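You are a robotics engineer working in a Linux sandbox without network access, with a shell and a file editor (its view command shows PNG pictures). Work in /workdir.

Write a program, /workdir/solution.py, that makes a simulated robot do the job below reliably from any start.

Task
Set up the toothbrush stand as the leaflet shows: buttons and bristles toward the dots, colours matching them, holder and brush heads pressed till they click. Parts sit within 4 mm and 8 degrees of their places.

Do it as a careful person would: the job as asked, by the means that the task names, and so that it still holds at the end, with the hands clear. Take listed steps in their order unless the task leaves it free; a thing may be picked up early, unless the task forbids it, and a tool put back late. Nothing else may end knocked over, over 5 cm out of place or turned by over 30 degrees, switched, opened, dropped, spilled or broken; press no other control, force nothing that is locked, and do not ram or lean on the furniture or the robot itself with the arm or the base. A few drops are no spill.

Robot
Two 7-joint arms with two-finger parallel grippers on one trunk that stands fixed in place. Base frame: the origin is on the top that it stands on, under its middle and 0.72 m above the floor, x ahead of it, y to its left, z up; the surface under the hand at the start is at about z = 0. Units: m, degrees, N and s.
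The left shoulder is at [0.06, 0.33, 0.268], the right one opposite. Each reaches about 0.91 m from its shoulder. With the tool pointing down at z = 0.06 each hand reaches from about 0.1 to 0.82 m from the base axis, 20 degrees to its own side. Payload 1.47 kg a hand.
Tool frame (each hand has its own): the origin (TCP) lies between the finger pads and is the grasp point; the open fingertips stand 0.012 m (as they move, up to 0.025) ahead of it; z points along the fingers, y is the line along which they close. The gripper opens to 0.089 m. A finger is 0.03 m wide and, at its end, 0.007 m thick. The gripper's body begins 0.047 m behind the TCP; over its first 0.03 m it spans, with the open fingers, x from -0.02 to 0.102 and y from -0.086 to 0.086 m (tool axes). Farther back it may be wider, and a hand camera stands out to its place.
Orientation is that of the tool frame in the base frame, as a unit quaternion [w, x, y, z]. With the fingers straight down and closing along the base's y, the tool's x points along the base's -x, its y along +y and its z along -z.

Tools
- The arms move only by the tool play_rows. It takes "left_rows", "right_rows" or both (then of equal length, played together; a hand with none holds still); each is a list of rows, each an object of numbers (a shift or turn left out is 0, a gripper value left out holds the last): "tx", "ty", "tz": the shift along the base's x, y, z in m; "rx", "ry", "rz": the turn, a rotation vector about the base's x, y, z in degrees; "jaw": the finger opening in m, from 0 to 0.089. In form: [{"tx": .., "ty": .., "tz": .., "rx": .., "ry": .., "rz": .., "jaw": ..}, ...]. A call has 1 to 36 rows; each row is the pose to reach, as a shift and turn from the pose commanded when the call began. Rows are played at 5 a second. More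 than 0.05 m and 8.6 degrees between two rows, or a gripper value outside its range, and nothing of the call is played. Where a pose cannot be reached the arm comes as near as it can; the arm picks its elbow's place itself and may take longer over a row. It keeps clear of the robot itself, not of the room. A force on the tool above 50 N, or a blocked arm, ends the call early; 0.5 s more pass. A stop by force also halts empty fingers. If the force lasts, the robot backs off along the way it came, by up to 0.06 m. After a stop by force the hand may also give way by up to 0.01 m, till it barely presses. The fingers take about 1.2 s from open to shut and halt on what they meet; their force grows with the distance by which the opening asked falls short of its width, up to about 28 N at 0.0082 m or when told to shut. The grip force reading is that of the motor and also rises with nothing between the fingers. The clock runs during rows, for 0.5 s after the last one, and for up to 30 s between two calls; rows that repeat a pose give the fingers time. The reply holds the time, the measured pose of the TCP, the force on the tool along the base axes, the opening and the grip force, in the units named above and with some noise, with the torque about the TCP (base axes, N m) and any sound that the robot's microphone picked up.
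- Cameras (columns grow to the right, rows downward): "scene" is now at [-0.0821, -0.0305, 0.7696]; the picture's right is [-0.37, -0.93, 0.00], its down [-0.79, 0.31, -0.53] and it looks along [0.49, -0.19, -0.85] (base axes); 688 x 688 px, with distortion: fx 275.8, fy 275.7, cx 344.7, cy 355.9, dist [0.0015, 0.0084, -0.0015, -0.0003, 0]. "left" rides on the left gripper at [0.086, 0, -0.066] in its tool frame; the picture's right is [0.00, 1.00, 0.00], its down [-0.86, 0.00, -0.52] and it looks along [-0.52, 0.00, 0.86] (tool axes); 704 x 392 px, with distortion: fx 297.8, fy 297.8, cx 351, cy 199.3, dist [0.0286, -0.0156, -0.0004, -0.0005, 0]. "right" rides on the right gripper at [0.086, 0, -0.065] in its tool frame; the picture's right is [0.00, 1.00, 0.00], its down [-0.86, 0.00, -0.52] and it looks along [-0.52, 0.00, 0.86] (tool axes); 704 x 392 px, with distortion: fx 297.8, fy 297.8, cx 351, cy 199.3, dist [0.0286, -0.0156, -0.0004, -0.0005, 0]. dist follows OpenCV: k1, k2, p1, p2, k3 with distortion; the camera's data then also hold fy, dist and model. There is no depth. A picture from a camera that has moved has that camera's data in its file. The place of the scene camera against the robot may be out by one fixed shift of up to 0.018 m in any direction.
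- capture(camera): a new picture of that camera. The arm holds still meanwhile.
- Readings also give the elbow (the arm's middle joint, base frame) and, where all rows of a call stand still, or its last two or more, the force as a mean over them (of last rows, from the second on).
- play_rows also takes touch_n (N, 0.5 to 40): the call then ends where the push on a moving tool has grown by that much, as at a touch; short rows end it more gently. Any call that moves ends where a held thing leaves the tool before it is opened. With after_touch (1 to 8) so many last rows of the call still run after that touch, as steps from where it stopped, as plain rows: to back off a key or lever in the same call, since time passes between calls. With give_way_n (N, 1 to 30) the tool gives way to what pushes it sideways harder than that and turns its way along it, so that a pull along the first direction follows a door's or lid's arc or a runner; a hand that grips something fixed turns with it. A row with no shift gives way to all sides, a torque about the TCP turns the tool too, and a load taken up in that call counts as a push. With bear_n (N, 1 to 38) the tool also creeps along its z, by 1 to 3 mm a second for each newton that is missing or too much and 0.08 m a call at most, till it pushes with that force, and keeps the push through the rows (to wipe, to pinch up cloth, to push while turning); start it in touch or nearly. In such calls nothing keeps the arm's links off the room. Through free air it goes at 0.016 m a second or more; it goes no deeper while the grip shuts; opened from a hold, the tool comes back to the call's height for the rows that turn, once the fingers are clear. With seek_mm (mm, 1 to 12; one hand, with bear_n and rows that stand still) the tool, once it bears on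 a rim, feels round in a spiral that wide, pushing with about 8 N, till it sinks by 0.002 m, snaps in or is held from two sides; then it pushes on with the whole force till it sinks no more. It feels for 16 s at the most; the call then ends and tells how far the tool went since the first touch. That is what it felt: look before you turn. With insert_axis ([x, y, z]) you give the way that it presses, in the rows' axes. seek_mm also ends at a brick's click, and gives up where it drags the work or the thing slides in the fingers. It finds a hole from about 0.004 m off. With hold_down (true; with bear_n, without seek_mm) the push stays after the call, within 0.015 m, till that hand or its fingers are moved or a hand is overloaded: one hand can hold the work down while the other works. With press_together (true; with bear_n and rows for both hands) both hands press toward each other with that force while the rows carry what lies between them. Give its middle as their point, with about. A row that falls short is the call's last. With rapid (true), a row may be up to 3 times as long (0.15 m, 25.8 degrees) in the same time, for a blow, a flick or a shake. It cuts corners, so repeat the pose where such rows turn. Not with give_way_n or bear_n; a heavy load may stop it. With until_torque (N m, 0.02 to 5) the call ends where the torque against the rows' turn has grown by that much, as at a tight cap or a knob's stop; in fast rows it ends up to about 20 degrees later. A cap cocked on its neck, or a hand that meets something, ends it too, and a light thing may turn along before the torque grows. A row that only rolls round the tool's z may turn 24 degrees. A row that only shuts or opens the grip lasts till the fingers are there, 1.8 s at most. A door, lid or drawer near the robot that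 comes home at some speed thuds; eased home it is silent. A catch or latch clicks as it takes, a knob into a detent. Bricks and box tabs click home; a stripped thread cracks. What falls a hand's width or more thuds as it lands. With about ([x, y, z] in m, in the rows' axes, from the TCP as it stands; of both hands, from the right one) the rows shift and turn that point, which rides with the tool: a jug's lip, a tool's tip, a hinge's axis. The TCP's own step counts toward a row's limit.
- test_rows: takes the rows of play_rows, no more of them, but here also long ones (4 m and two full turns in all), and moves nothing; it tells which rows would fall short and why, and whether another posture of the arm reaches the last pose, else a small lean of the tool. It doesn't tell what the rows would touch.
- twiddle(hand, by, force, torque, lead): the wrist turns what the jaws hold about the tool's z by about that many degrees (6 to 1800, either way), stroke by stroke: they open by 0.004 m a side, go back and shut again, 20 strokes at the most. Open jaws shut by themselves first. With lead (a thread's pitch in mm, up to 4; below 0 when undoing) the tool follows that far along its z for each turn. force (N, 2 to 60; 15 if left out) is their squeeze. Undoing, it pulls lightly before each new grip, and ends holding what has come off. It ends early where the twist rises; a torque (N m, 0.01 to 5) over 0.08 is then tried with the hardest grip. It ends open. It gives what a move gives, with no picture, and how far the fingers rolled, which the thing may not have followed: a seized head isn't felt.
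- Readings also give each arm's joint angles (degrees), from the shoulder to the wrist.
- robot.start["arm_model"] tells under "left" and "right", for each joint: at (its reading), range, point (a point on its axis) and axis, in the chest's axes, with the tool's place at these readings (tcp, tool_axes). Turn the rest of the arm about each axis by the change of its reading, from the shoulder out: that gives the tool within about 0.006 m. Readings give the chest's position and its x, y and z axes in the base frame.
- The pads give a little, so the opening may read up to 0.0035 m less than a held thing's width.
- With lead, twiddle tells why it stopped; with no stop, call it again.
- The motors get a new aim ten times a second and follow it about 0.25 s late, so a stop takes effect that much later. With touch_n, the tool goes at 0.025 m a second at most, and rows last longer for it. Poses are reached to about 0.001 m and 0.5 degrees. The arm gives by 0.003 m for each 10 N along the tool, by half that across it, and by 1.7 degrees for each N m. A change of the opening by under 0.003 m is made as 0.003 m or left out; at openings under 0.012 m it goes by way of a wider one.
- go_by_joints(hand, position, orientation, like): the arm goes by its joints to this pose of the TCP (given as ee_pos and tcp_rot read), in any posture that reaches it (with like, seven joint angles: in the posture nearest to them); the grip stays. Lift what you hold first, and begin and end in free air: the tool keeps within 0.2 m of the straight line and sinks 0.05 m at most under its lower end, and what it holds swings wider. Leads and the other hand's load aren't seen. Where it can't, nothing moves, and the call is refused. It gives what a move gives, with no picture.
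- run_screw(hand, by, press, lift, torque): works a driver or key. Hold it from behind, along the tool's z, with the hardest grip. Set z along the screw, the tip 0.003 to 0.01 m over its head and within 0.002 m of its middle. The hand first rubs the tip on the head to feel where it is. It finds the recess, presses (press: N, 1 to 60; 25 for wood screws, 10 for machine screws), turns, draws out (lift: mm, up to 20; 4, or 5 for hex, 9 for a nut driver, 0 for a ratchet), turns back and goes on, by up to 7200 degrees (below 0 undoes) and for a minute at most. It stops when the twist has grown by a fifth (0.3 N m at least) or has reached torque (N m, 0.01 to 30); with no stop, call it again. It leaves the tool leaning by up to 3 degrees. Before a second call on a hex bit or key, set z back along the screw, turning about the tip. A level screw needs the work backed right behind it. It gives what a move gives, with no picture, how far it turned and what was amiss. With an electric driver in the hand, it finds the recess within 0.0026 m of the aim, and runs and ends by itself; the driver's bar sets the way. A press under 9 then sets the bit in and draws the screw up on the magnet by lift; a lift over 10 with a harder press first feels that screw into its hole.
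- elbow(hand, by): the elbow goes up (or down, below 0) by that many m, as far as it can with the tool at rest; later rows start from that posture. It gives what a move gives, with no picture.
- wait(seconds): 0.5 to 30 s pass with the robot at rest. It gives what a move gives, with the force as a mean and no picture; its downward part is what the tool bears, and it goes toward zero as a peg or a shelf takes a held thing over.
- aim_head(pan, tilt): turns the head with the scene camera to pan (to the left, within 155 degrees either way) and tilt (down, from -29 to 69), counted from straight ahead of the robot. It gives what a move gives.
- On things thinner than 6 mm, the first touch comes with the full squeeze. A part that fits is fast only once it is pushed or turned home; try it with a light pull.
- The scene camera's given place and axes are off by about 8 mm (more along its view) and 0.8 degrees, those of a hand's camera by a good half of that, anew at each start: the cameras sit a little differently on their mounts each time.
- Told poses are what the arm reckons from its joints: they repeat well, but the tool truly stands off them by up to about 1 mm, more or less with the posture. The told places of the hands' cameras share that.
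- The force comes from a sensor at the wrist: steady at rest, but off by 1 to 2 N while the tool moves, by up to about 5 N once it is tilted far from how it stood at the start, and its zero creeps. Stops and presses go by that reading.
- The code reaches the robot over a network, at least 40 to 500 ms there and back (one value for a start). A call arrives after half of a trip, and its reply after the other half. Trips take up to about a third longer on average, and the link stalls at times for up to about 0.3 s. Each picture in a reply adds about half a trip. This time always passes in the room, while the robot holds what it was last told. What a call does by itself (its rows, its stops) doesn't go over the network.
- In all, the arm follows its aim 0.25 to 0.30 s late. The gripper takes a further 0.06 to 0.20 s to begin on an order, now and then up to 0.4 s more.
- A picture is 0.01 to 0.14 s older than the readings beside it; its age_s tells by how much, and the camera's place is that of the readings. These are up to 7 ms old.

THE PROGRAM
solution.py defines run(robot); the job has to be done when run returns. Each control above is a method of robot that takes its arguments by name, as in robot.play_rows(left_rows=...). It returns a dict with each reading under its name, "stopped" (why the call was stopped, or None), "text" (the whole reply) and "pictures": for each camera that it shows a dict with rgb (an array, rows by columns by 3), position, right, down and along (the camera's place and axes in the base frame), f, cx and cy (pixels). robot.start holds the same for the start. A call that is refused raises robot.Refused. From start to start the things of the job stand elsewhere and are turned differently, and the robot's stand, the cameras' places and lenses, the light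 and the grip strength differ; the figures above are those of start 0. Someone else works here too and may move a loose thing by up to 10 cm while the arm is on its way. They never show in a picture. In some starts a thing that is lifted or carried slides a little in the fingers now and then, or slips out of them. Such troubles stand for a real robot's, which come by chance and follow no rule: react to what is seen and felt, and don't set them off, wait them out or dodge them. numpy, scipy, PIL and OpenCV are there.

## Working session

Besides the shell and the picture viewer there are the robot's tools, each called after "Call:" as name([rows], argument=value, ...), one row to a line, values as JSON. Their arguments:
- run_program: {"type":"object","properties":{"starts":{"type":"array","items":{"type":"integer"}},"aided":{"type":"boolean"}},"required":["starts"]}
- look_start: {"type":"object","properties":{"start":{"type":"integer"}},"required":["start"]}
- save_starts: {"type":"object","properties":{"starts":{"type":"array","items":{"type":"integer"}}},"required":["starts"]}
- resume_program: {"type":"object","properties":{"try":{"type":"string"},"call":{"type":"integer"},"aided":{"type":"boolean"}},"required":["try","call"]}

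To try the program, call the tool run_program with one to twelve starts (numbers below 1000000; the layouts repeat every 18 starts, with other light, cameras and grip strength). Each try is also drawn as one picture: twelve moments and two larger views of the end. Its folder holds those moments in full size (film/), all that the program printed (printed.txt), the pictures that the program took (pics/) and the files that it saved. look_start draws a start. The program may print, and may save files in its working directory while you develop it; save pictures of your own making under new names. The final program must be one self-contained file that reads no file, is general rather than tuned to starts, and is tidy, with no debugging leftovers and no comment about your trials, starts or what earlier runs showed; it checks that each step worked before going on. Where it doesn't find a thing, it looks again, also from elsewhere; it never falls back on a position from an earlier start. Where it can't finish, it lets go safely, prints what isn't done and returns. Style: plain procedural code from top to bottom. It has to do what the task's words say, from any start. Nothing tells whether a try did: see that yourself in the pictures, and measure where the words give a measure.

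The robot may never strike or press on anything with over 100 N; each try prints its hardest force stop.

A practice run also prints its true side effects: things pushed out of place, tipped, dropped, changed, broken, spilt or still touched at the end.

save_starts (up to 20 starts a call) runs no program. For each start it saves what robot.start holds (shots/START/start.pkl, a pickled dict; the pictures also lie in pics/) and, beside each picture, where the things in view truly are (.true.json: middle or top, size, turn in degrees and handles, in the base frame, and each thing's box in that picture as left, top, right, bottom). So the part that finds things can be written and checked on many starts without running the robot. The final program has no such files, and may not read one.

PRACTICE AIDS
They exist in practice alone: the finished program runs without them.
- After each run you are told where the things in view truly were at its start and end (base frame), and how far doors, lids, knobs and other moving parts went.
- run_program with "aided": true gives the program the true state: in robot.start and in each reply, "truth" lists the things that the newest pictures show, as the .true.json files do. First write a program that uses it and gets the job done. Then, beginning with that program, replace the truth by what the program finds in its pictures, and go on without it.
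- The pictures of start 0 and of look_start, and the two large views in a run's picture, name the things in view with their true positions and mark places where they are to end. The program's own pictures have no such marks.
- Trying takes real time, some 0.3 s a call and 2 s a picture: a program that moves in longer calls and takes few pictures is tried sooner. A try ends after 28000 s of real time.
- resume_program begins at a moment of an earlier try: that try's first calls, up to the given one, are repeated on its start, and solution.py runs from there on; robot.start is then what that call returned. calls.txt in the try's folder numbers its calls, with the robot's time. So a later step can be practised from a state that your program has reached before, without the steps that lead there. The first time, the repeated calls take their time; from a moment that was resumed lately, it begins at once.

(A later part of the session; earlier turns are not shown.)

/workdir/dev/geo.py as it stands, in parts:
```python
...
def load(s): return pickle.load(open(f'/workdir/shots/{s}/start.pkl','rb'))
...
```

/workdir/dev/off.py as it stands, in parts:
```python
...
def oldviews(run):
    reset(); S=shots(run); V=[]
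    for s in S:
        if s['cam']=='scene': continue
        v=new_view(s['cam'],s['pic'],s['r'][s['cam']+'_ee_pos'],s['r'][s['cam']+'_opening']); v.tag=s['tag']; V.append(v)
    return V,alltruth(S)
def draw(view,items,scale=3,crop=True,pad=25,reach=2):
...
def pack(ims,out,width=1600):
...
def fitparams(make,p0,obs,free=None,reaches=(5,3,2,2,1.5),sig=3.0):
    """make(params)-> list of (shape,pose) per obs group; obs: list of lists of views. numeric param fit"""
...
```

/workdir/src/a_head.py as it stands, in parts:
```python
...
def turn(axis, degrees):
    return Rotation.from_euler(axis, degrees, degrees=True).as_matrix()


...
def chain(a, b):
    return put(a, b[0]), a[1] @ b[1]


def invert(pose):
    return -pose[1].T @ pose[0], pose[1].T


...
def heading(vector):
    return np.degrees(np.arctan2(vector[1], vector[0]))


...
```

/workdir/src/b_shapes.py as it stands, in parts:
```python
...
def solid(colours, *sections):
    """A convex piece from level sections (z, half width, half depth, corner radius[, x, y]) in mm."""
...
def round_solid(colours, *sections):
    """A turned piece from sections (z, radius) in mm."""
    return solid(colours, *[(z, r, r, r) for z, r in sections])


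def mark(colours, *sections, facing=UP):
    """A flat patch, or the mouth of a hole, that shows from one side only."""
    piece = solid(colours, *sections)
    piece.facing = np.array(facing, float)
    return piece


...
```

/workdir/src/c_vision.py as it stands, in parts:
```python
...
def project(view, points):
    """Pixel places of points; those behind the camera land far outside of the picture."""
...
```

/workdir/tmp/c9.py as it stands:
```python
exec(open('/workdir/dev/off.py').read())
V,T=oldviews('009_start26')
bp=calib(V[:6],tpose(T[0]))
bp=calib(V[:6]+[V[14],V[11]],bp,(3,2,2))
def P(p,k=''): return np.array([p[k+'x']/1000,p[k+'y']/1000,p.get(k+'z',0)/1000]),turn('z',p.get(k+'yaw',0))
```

View /workdir/tmp/a.png

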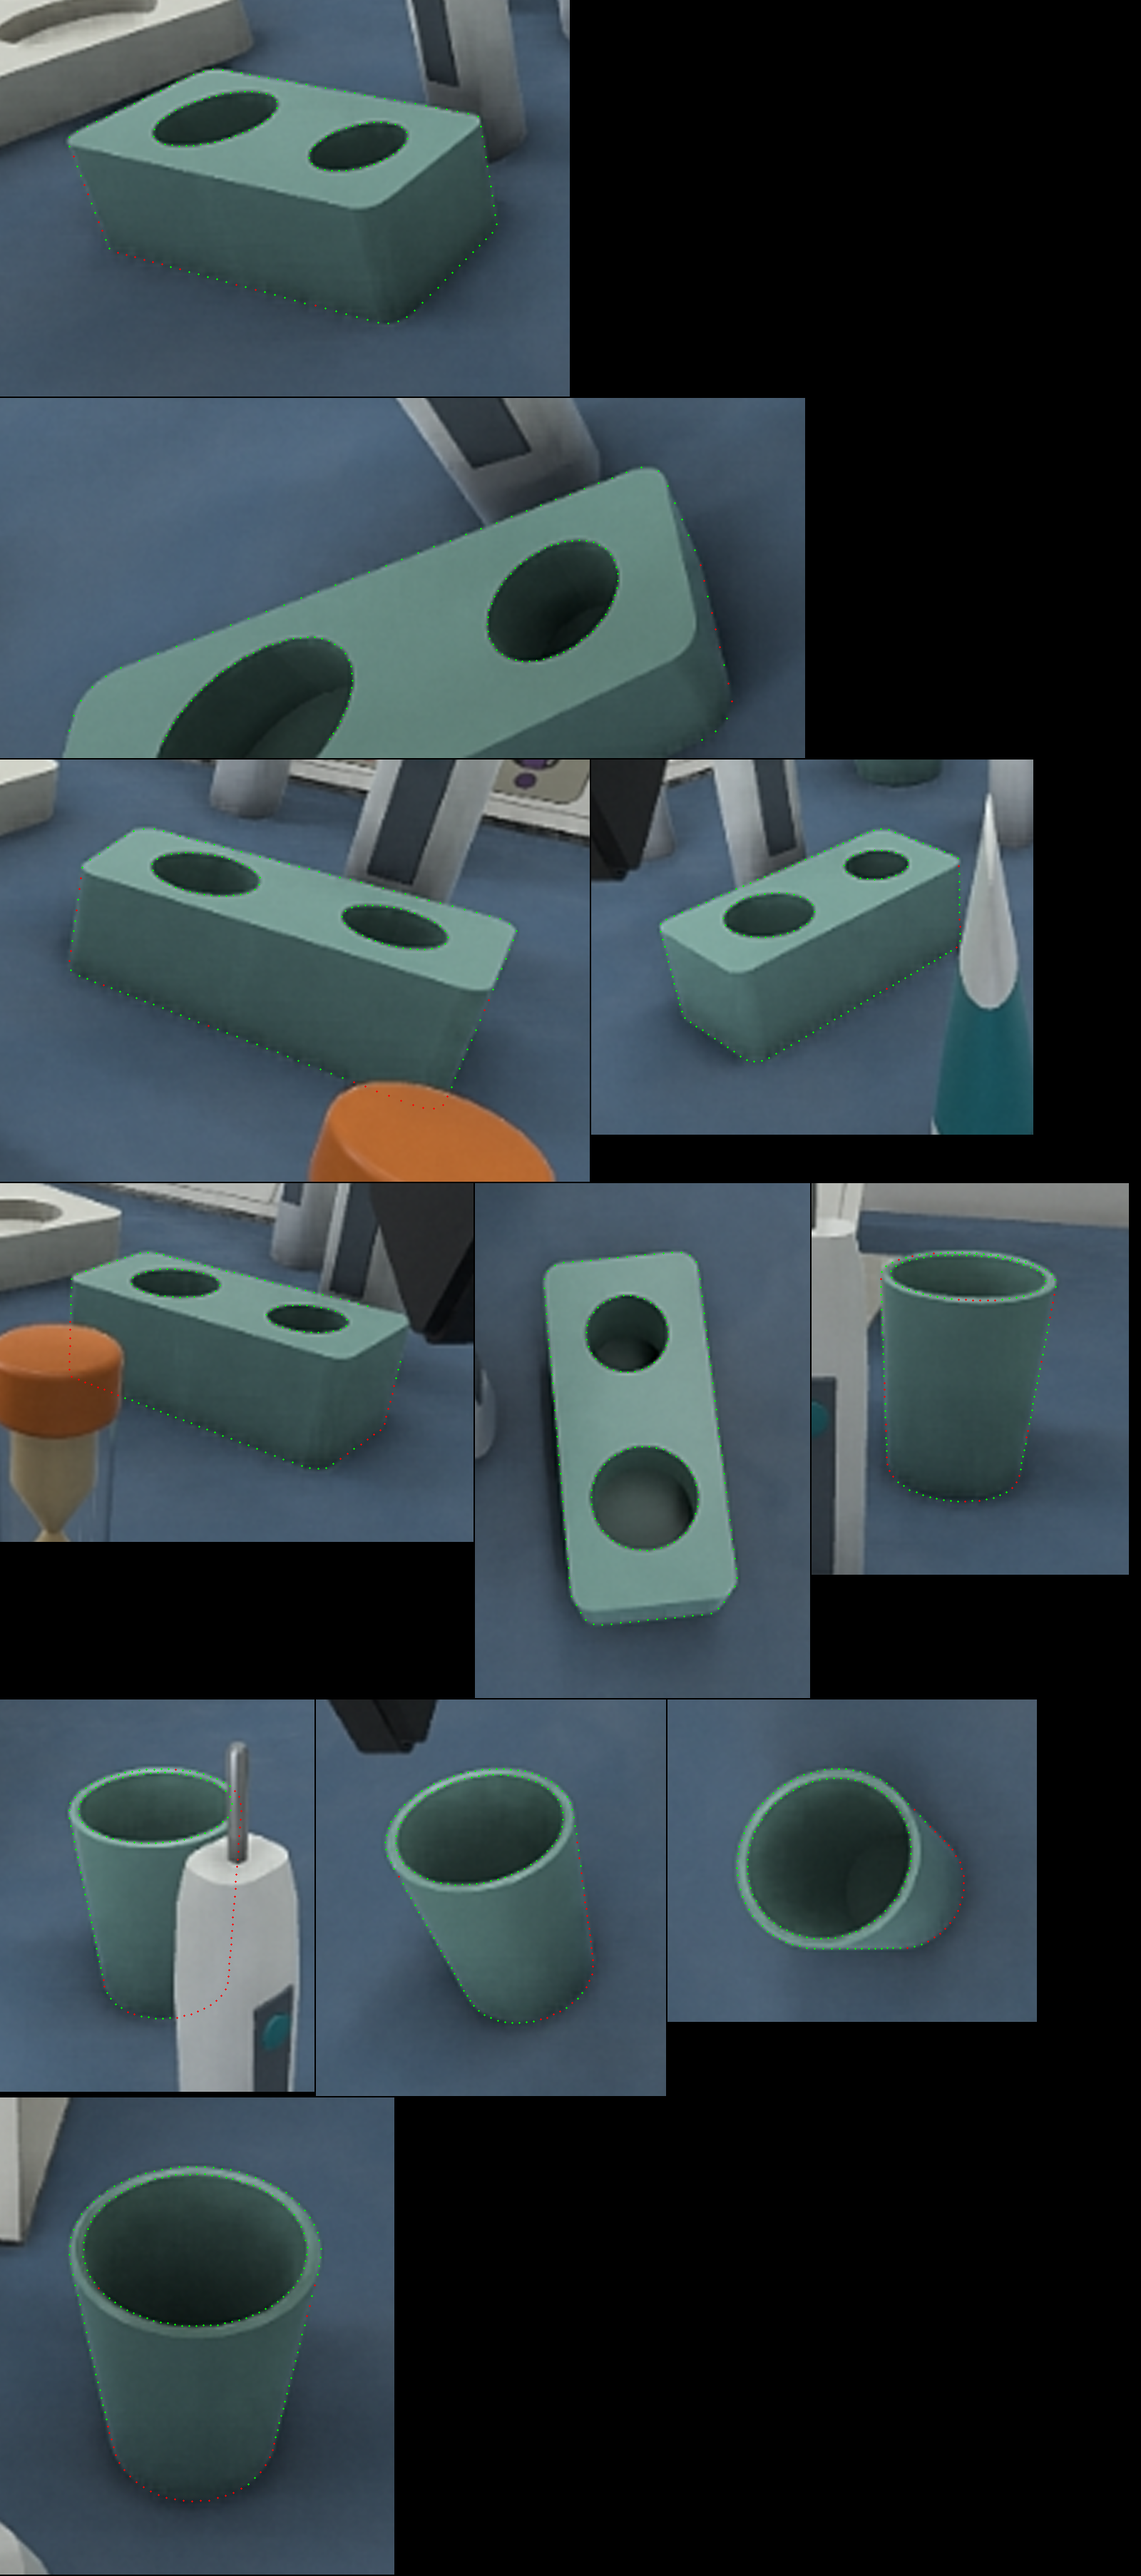

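```bash
cd /workdir; cat > tmp/t.py <<'E'
exec(open('/workdir/tmp/c9.py').read())
def front(col,y,pts):
    return SimpleNamespace(colours=col,points=np.array([[x,y,z] for x,z in pts])/1000,facing=np.array([0,-1.,0]))
def handle(p):
    return [solid('white',(0,p['a0'],p['b0'],p['r']),(p['z0'],p['a'],p['b'],p['r']),(p['z1'],p['a'],p['b'],p['r']),(p['z2'],p['a2'],p['b2'],p['r2'])),
            round_solid('white table',(p['z2'],p['s']),(p['z3']-1,p['s']),(p['z3'],p['s']-.6)),
            front('hollow',-p['b']-.2,[(-p['w'],p['p0']),(p['w'],p['p0']),(p['w'],p['p1']),(-p['w'],p['p1'])])]
obs=[V[i] for i in (6,7,8,9,13)]
p0=dict(x=624,y=-527,z=-.4,yaw=-26,a0=14,b0=11.5,z0=3,a=14.5,b=12,r=8,z1=88,z2=115,a2=11,b2=9,r2=7,s=2.1,z3=140,w=6.7,p0=28,p1=82)
p=fitparams(lambda p:[(handle(p),P(p))],p0,[obs],free=[k for k in p0 if k not in('z',)])
ims=[draw(v,[(handle(p),P(p))],4,pad=10) for v in obs]
def tube(p):
    return [solid('teal white',(0,p['r0'],p['r0'],p['r0']),(p['z0'],p['r1'],p['r1'],p['r1']),(p['z1'],p['a1'],p['b1'],p['b1']),(p['h'],p['a2'],p['b2'],p['b2']))]
obs=[V[i] for i in (10,11,12,14)]
p0=dict(x=380,y=-497,z=-.4,yaw=177,r0=14,z0=20,r1=14.5,z1=66,a1=17.5,b1=9,h=112,a2=20.5,b2=.8)
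p=fitparams(lambda p:[(tube(p),P(p))],p0,[obs],free=[k for k in p0 if k not in('z','z0','z1')])
ims+=[draw(v,[(tube(p),P(p))],4,pad=10) for v in obs]
def timer(p):
    return [round_solid('orange',(0,p['r']),(p['t'],p['r'])),round_solid('orange',(p['h']-p['t'],p['r']),(p['h']-1,p['r']),(p['h'],p['r']-1))]
obs=[V[i] for i in (9,11,12)]
p=fitparams(lambda p:[(timer(p),P(p))],dict(x=443,y=-583,z=-.4,r=11.5,t=12,h=75),[obs],free=['x','y','r','t','h'])
ims+=[draw(v,[(timer(p),P(p))],4,pad=10) for v in obs]
pack(ims,'tmp/a.png')
E
python tmp/t.py
```

```text
{'x': 623.27, 'y': -526.9, 'yaw': -26.29, 'a0': 12.9, 'b0': 10.53, 'z0': 3.46, 'a': 14.45, 'b': 11.8, 'r': 8.56, 'z1': 90.65, 'z2': 114.7, 'a2': 11.15, 'b2': 9.09, 'r2': 8.57, 's': 2.19, 'z3': 139.74, 'w': 6.53, 'p0': 30.05, 'p1': 84.08} support 0.81 med 0.18
{'x': 380.28, 'y': -496.89, 'yaw': 176.0, 'r0': 13.48, 'r1': 14.65, 'a1': 16.65, 'b1': 8.78, 'h': 112.3, 'a2': 19.06, 'b2': -0.73} support 0.63 med 0.36
{'x': 443.2, 'y': -582.56, 'r': 11.18, 't': 11.77, 'h': 75.12} support 0.83 med 0.22
```

View /workdir/tmp/a.png

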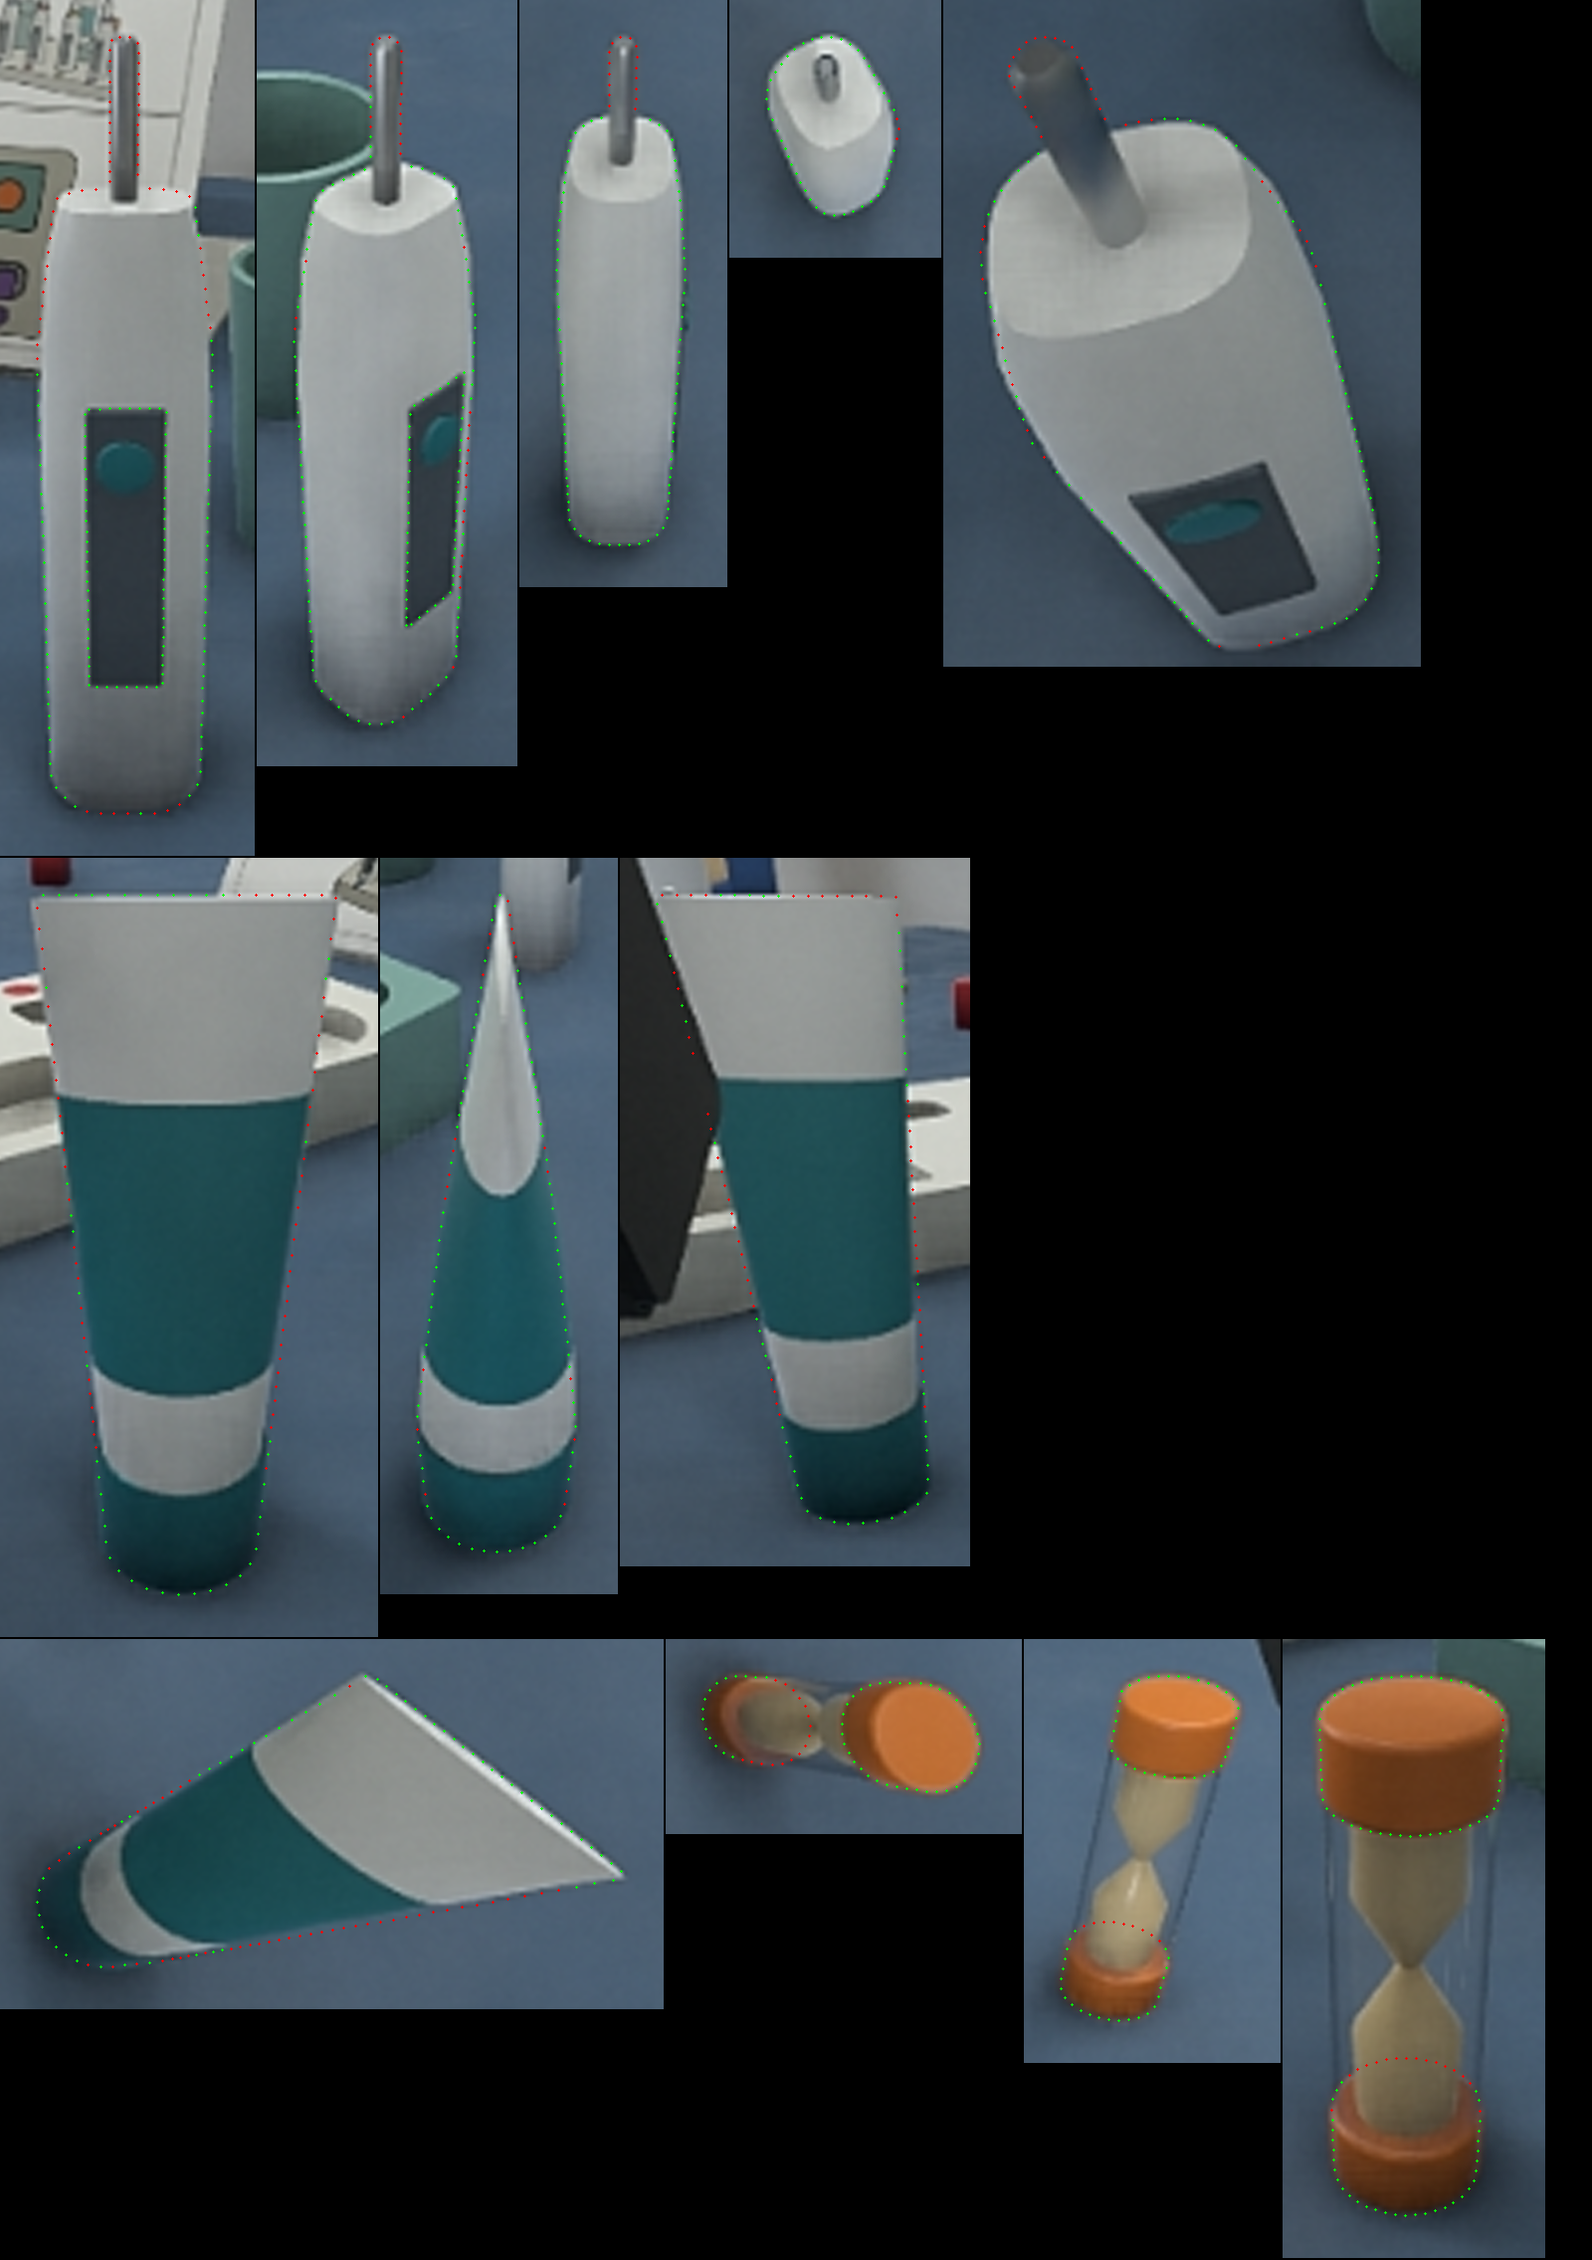

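```bash
cd /workdir; cat > tmp/t.py <<'E'
exec(open('/workdir/tmp/c9.py').read())
import json
seen={}
for s in range(18):
    for f in glob.glob(f'/workdir/shots/{s}/pics/*.true.json'):
        t=json.load(open(f)); t=t['things'] if isinstance(t,dict) else t
        for x in t: seen.setdefault(x['name'],[]).append((s,x))
for k,v in seen.items():
    print(k,len(v),{kk:vv for kk,vv in v[0][1].items() if kk not in('box','name')})
def crop(v,c,r,sc):
    u=project(v,np.array(c)); x,y=int(u[0]),int(u[1])
    im=v.rgb[max(y-r,0):y+r,max(x-r,0):x+r,::-1]
    return cv2.resize(im,None,fx=sc,fy=sc,interpolation=cv2.INTER_CUBIC)[::-1,::-1]
ims=[crop(V[15],[.2,-.02,.045],55,4),crop(V[16],[.283,-.092,.05],70,3),crop(V[17],[.24,-.055,.045],60,4),crop(V[18],[.283,-.092,.045],80,3)]
pack(ims,'tmp/a.png')
E
python tmp/t.py; ls runs/005_start1/pics | wc -l
```

```text
toothbrush base 54 {'centre': [0.264, -0.261, 0.013], 'size': [0.25, 0.132, 0.026], 'yaw': 45.0, 'tilt': 0, 'foot_top_z': [0.0, 0.026]}
toothbrush handle 216 {'centre': [0.425, -0.28, 0.07], 'size': [0.029, 0.024, 0.14], 'yaw': -43.0, 'tilt': 0, 'foot_top_z': [0.0, 0.14]}
colour ring 216 {'centre': [0.128, -0.12, 0.004], 'size': [0.018, 0.018, 0.008], 'yaw': -154.0, 'tilt': 0, 'foot_top_z': [0.0, 0.008]}
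bristle cover 213 {'centre': [0.342, 0.106, 0.013], 'size': [0.017, 0.021, 0.026], 'yaw': -66.0, 'tilt': 0, 'foot_top_z': [0.0, 0.026]}
tooth tumbler 54 {'centre': [0.5, -0.342, 0.038], 'size': [0.058, 0.058, 0.075], 'yaw': 130.0, 'tilt': 0, 'foot_top_z': [0.0, 0.075]}
mint paste tube 54 {'centre': [0.701, -0.389, 0.056], 'size': [0.041, 0.029, 0.112], 'yaw': -174.0, 'tilt': 0, 'foot_top_z': [0.0, 0.112]}
sand timer 51 {'centre': [0.347, -0.525, 0.038], 'size': [0.023, 0.023, 0.075], 'yaw': 142.0, 'tilt': 0, 'foot_top_z': [0.0, 0.075]}
toothbrush head 6 {'centre': [0.533, -0.648, 0.042], 'size': [0.015, 0.018, 0.068], 'yaw': 132.0, 'tilt': 0, 'foot_top_z': [0.008, 0.076]}
32
```

View /workdir/tmp/a.png

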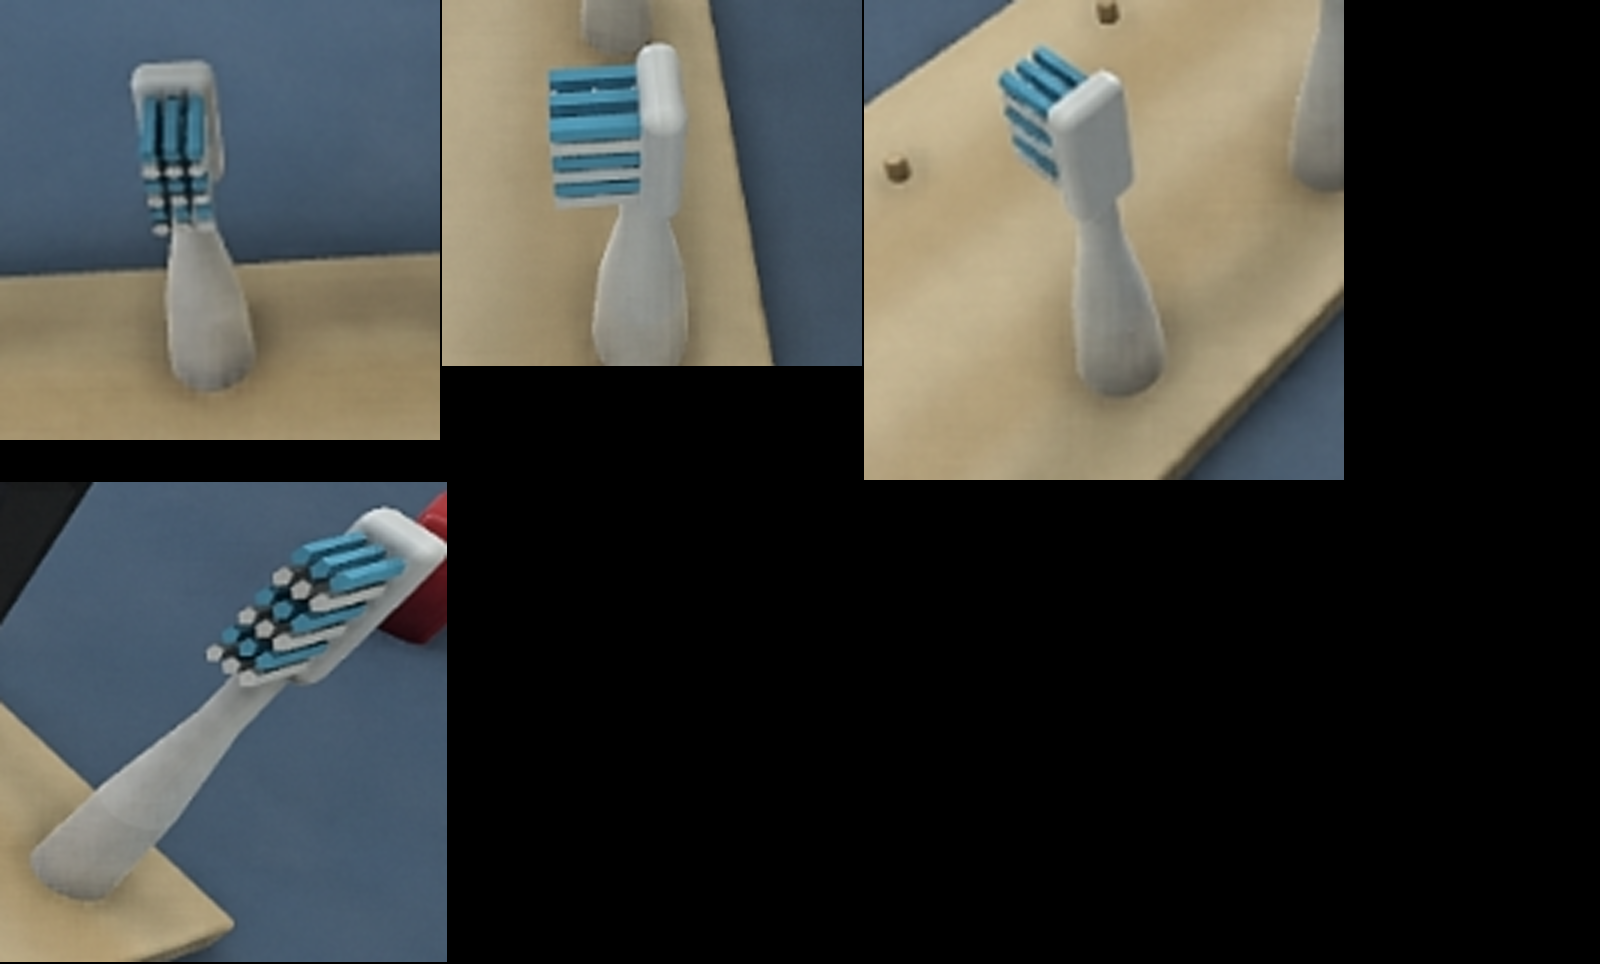

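```bash
cd /workdir; cat > tmp/t.py <<'E'
exec(open('/workdir/tmp/c9.py').read())
def head(p):
    return [round_solid('white',(0,p['r0']),(p['z1'],p['r1']),(p['z2'],p['r2'])),round_solid('white',(p['z2'],p['r2']),(p['z3'],p['r3'])),
            solid('white',(p['z3'],p['a'],p['b'],1.2,0,p['py']),(p['h']-1,p['a'],p['b'],1.2,0,p['py']),(p['h'],p['a']-.8,p['b']-.8,.8,0,p['py'])),
            solid('teal blue white',(p['t0'],p['ta'],p['tb'],.5,0,p['ty']),(p['t1'],p['ta'],p['tb'],.5,0,p['ty']))]
def rack(p): return [solid('wood',(0,p['A'],p['B'],p['R']),(p['H'],p['A'],p['B'],p['R']))]
obs=[V[i] for i in (15,16,17,18,20)]
q=dict(x=198,y=-62,z=-.4,yaw=-41,A=108,B=45,R=1,H=8)
best=[]
for dx in(-10,0,10):
  for dy in (-10,0,10):
    qq=dict(q,x=q['x']+dx,y=q['y']+dy); po,s=fit(obs,rack(qq),P(qq),(15,15,0,0,0,10),(24,14,8,5)); best.append((s,po))
s,po=max(best,key=lambda t:t[0]); q.update(x=po[0][0]*1000,y=po[0][1]*1000,yaw=heading(po[1][:,0]))
q=fitparams(lambda p:[(rack(p),P(p))],q,[obs+V[:6]],free=['x','y','yaw','A','B','H'],reaches=(16,10,6,3,2,2),sig=10)
rp=P(q); print(put(invert(rp),np.array([.154,.018,.008])))
h0=put(invert(rp),np.array([.154,.018,.008]))*1000
p0=dict(hx=h0[0],hy=h0[1]+1.5,pitch=abs(h0[0])/1.5,r0=7.5,z1=15,r1=6.3,z2=38,r2=3,z3=48,r3=2.8,a=5.5,b=2.3,py=0,h=68,t0=50,t1=66,ta=4.2,tb=4.2,ty=-6.4)
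p0.update({f'w{i}':0 for i in range(4)});p0.update({f'x{i}':0 for i in range(4)});p0.update({f'y{i}':0 for i in range(4)})
def hp(p,i): return chain(rp,(mm(p['hx']+i*p['pitch']+p[f'x{i}'],p['hy']+p[f'y{i}'],8),turn('z',p[f'w{i}'])))
mk=lambda p:[(head(p),hp(p,i)) for i in range(4)]
p0=fitparams(mk,p0,[obs]*4,free=['hx','hy','pitch'],reaches=(10,6,4))
p=fitparams(mk,p0,[obs]*4,free=[k for k in p0 if k not in('hx','hy','pitch')])
ims=[draw(v,[mk(p)[i]],4,pad=8) for v,i in ((V[15],1),(V[16],3),(V[17],2),(V[18],3),(V[20],3))]
def ring(p,c): return [round_solid(c,(0,p['r']-.5),(.5,p['r']),(p['h']-.5,p['r']),(p['h'],p['r']-.5)),mark('hollow',(p['h'],p['ri'],p['ri'],p['ri']))]
pr=dict(ax=294,ay=-159,az=-.4,bx=149,by=-241,bz=-.4,r=9,h=8,ri=3)
obs2=[[V[i] for i in(15,17,18,20)],[V[i] for i in(17,18,19,20)]]
mk=lambda p:[(ring(p,'red'),P(p,'a')),(ring(p,'blue'),P(p,'b'))]
p=fitparams(mk,pr,obs2,free=[k for k in pr if 'z' not in k])
ims+=[draw(v,[mk(p)[i]],6,pad=8) for v,i in ((V[18],0),(V[18],1),(V[20],0))]
def cover(p,c): return [solid(c,(0,p['a'],p['b'],p['r']),(p['h']-p['e'],p['a'],p['b'],p['r']),(p['h'],p['a']-p['e'],p['b']-p['e'],p['r']))]
pr=dict(ax=186,ay=-183,az=-.4,ayaw=29,bx=342,by=44,bz=-.4,byaw=-108,a=8.5,b=10.5,r=2,h=26,e=1)
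obs2=[[V[i] for i in(16,17,18,19)],[V[i] for i in(15,16,20)]]
mk=lambda p:[(cover(p,'purple'),P(p,'a')),(cover(p,'red'),P(p,'b'))]
p=fitparams(mk,pr,obs2,free=[k for k in pr if 'z' not in k])
ims+=[draw(v,[mk(p)[i]],6,pad=8) for v,i in ((V[18],0),(V[19],0),(V[16],0),(V[16],1))]
def tube(p):
    def s(k): return (p['z'+k],p['a'+k],p['b'+k],min(p['a'+k],p['b'+k]))
    return [round_solid('teal',(0,p['r0']),(p['z1'],p['r0'])),solid('white',s('1'),s('2')),solid('teal',s('2'),s('3')),solid('white',s('3'),s('4'))]
def solid(colours,*sections):
    t=np.radians(np.arange(0,360,15))
    return SimpleNamespace(colours=colours,facing=None,points=np.vstack([np.c_[a*np.cos(t),b*np.sin(t),0*t+z] for z,a,b,r in sections])/1000)
obs=[V[i] for i in (10,11,12,14)]
p0=dict(x=380.3,y=-496.9,z=-.4,yaw=177,r0=13.6,z1=21,a1=14.2,b1=14.2,z2=38,a2=15,b2=13,z3=85,a3=18.3,b3=5.5,z4=112,a4=20.5,b4=.8)
p=fitparams(lambda p:[(tube(p),P(p))],p0,[obs],free=[k for k in p0 if k not in('z','z1','z2','z3')],reaches=(3,2,2,1.5))
ims+=[draw(v,[(tube(p),P(p))],3,pad=10) for v in obs]
pack(ims,'tmp/a.png')
E
python tmp/t.py
```

```text
{'x': 198.24, 'y': -59.11, 'yaw': -40.98, 'A': 104.39, 'B': 49.5, 'H': 7.92} support 0.86 med 0.18
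[-0.084   0.0292  0.0084]
{'hx': -83.83, 'hy': 30.17, 'pitch': 56.0} support 0.63 med 0.65
{'r0': 7.44, 'z1': 14.77, 'r1': 6.54, 'z2': 38.07, 'r2': 3.35, 'z3': 47.43, 'r3': 2.69, 'a': 5.41, 'b': 2.07, 'py': 1.67, 'h': 67.79, 't0': 49.2, 't1': 64.88, 'ta': 4.22, 'tb': 4.02, 'ty': -6.83, 'w0': 1.29, 'w1': 1.9, 'w2': -0.5, 'w3': -0.08, 'x0': 0.03, 'x1': 0.02, 'x2': -0.16, 'x3': -0.12, 'y0': -0.2, 'y1': -0.14, 'y2': -0.29, 'y3': -0.14} support 0.8 med 0.27
{'ax': 293.79, 'ay': -159.62, 'bx': 148.85, 'by': -240.87, 'r': 9.31, 'h': 8.48, 'ri': 3.41} support 0.92 med 0.19
{'ax': 185.63, 'ay': -182.93, 'ayaw': 29.66, 'bx': 342.07, 'by': 44.45, 'byaw': -110.69, 'a': 7.98, 'b': 10.0, 'r': 2.54, 'h': 25.44, 'e': -0.23} support 0.9 med 0.23
{'x': 380.31, 'y': -497.12, 'yaw': 176.82, 'r0': 13.67, 'a1': 13.52, 'b1': 14.58, 'a2': 14.78, 'b2': 13.06, 'a3': 17.82, 'b3': 5.79, 'z4': 112.4, 'a4': 20.97, 'b4': 0.44} support 0.84 med 0.28
```

View /workdir/tmp/a.png

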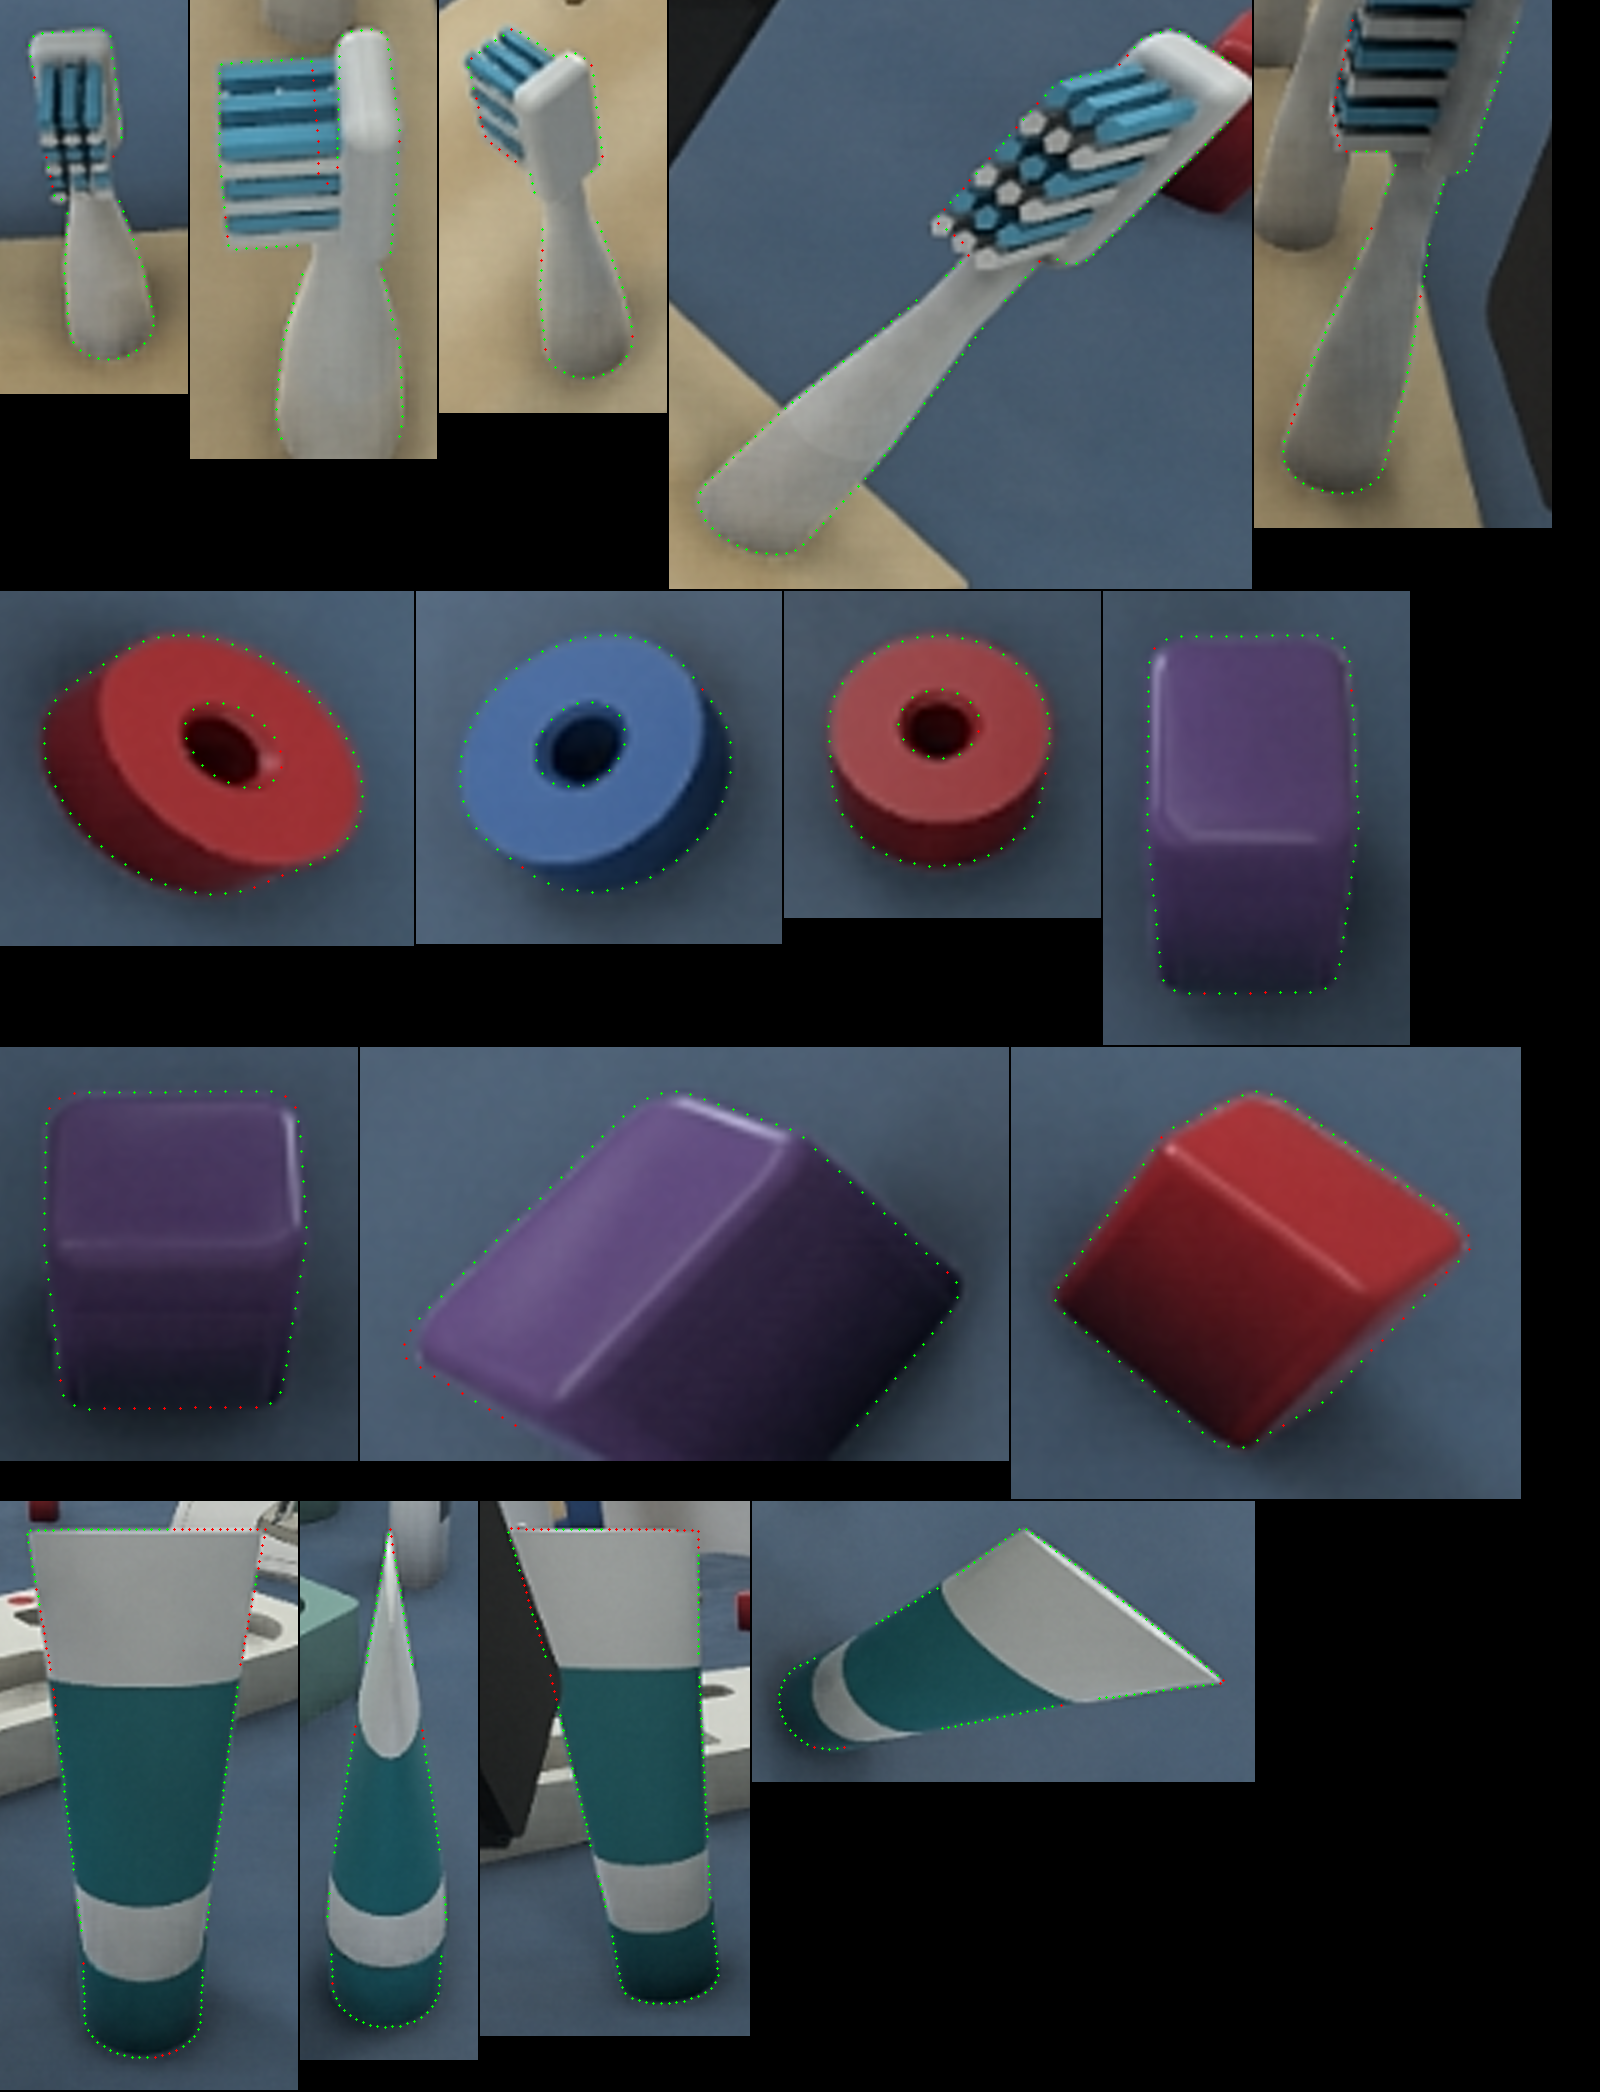

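```bash
cd /workdir; cat > tmp/t.py <<'E'
exec(open('/workdir/dev/off.py').read())
V,T=oldviews('008_start26')
print([(i,v.hand,v.tag) for i,v in enumerate(V)])
ims=[]
for i,v in enumerate(V):
    im=cv2.resize(v.rgb[::-1,::-1,::-1],None,fx=0.56,fy=0.56,interpolation=cv2.INTER_AREA); cv2.putText(im,str(i),(3,15),0,.6,(0,255,255),2); ims.append(im)
pack(ims,'tmp/a.png',1600)
E
python tmp/t.py
```

```text
[(0, 'left', 'park'), (1, 'right', 'survey'), (2, 'right', 'survey'), (3, 'right', 'survey'), (4, 'right', 'survey'), (5, 'right', 'survey'), (6, 'right', 'survey'), (7, 'right', 'survey'), (8, 'right', 'survey'), (9, 'right', 'base'), (10, 'right', 'base'), (11, 'right', 'base'), (12, 'right', 'base'), (13, 'right', 'base'), (14, 'right', 'base'), (15, 'right', 'jaw'), (16, 'right', 'jaw'), (17, 'left', 'far'), (18, 'left', 'far'), (19, 'left', 'far')]
```

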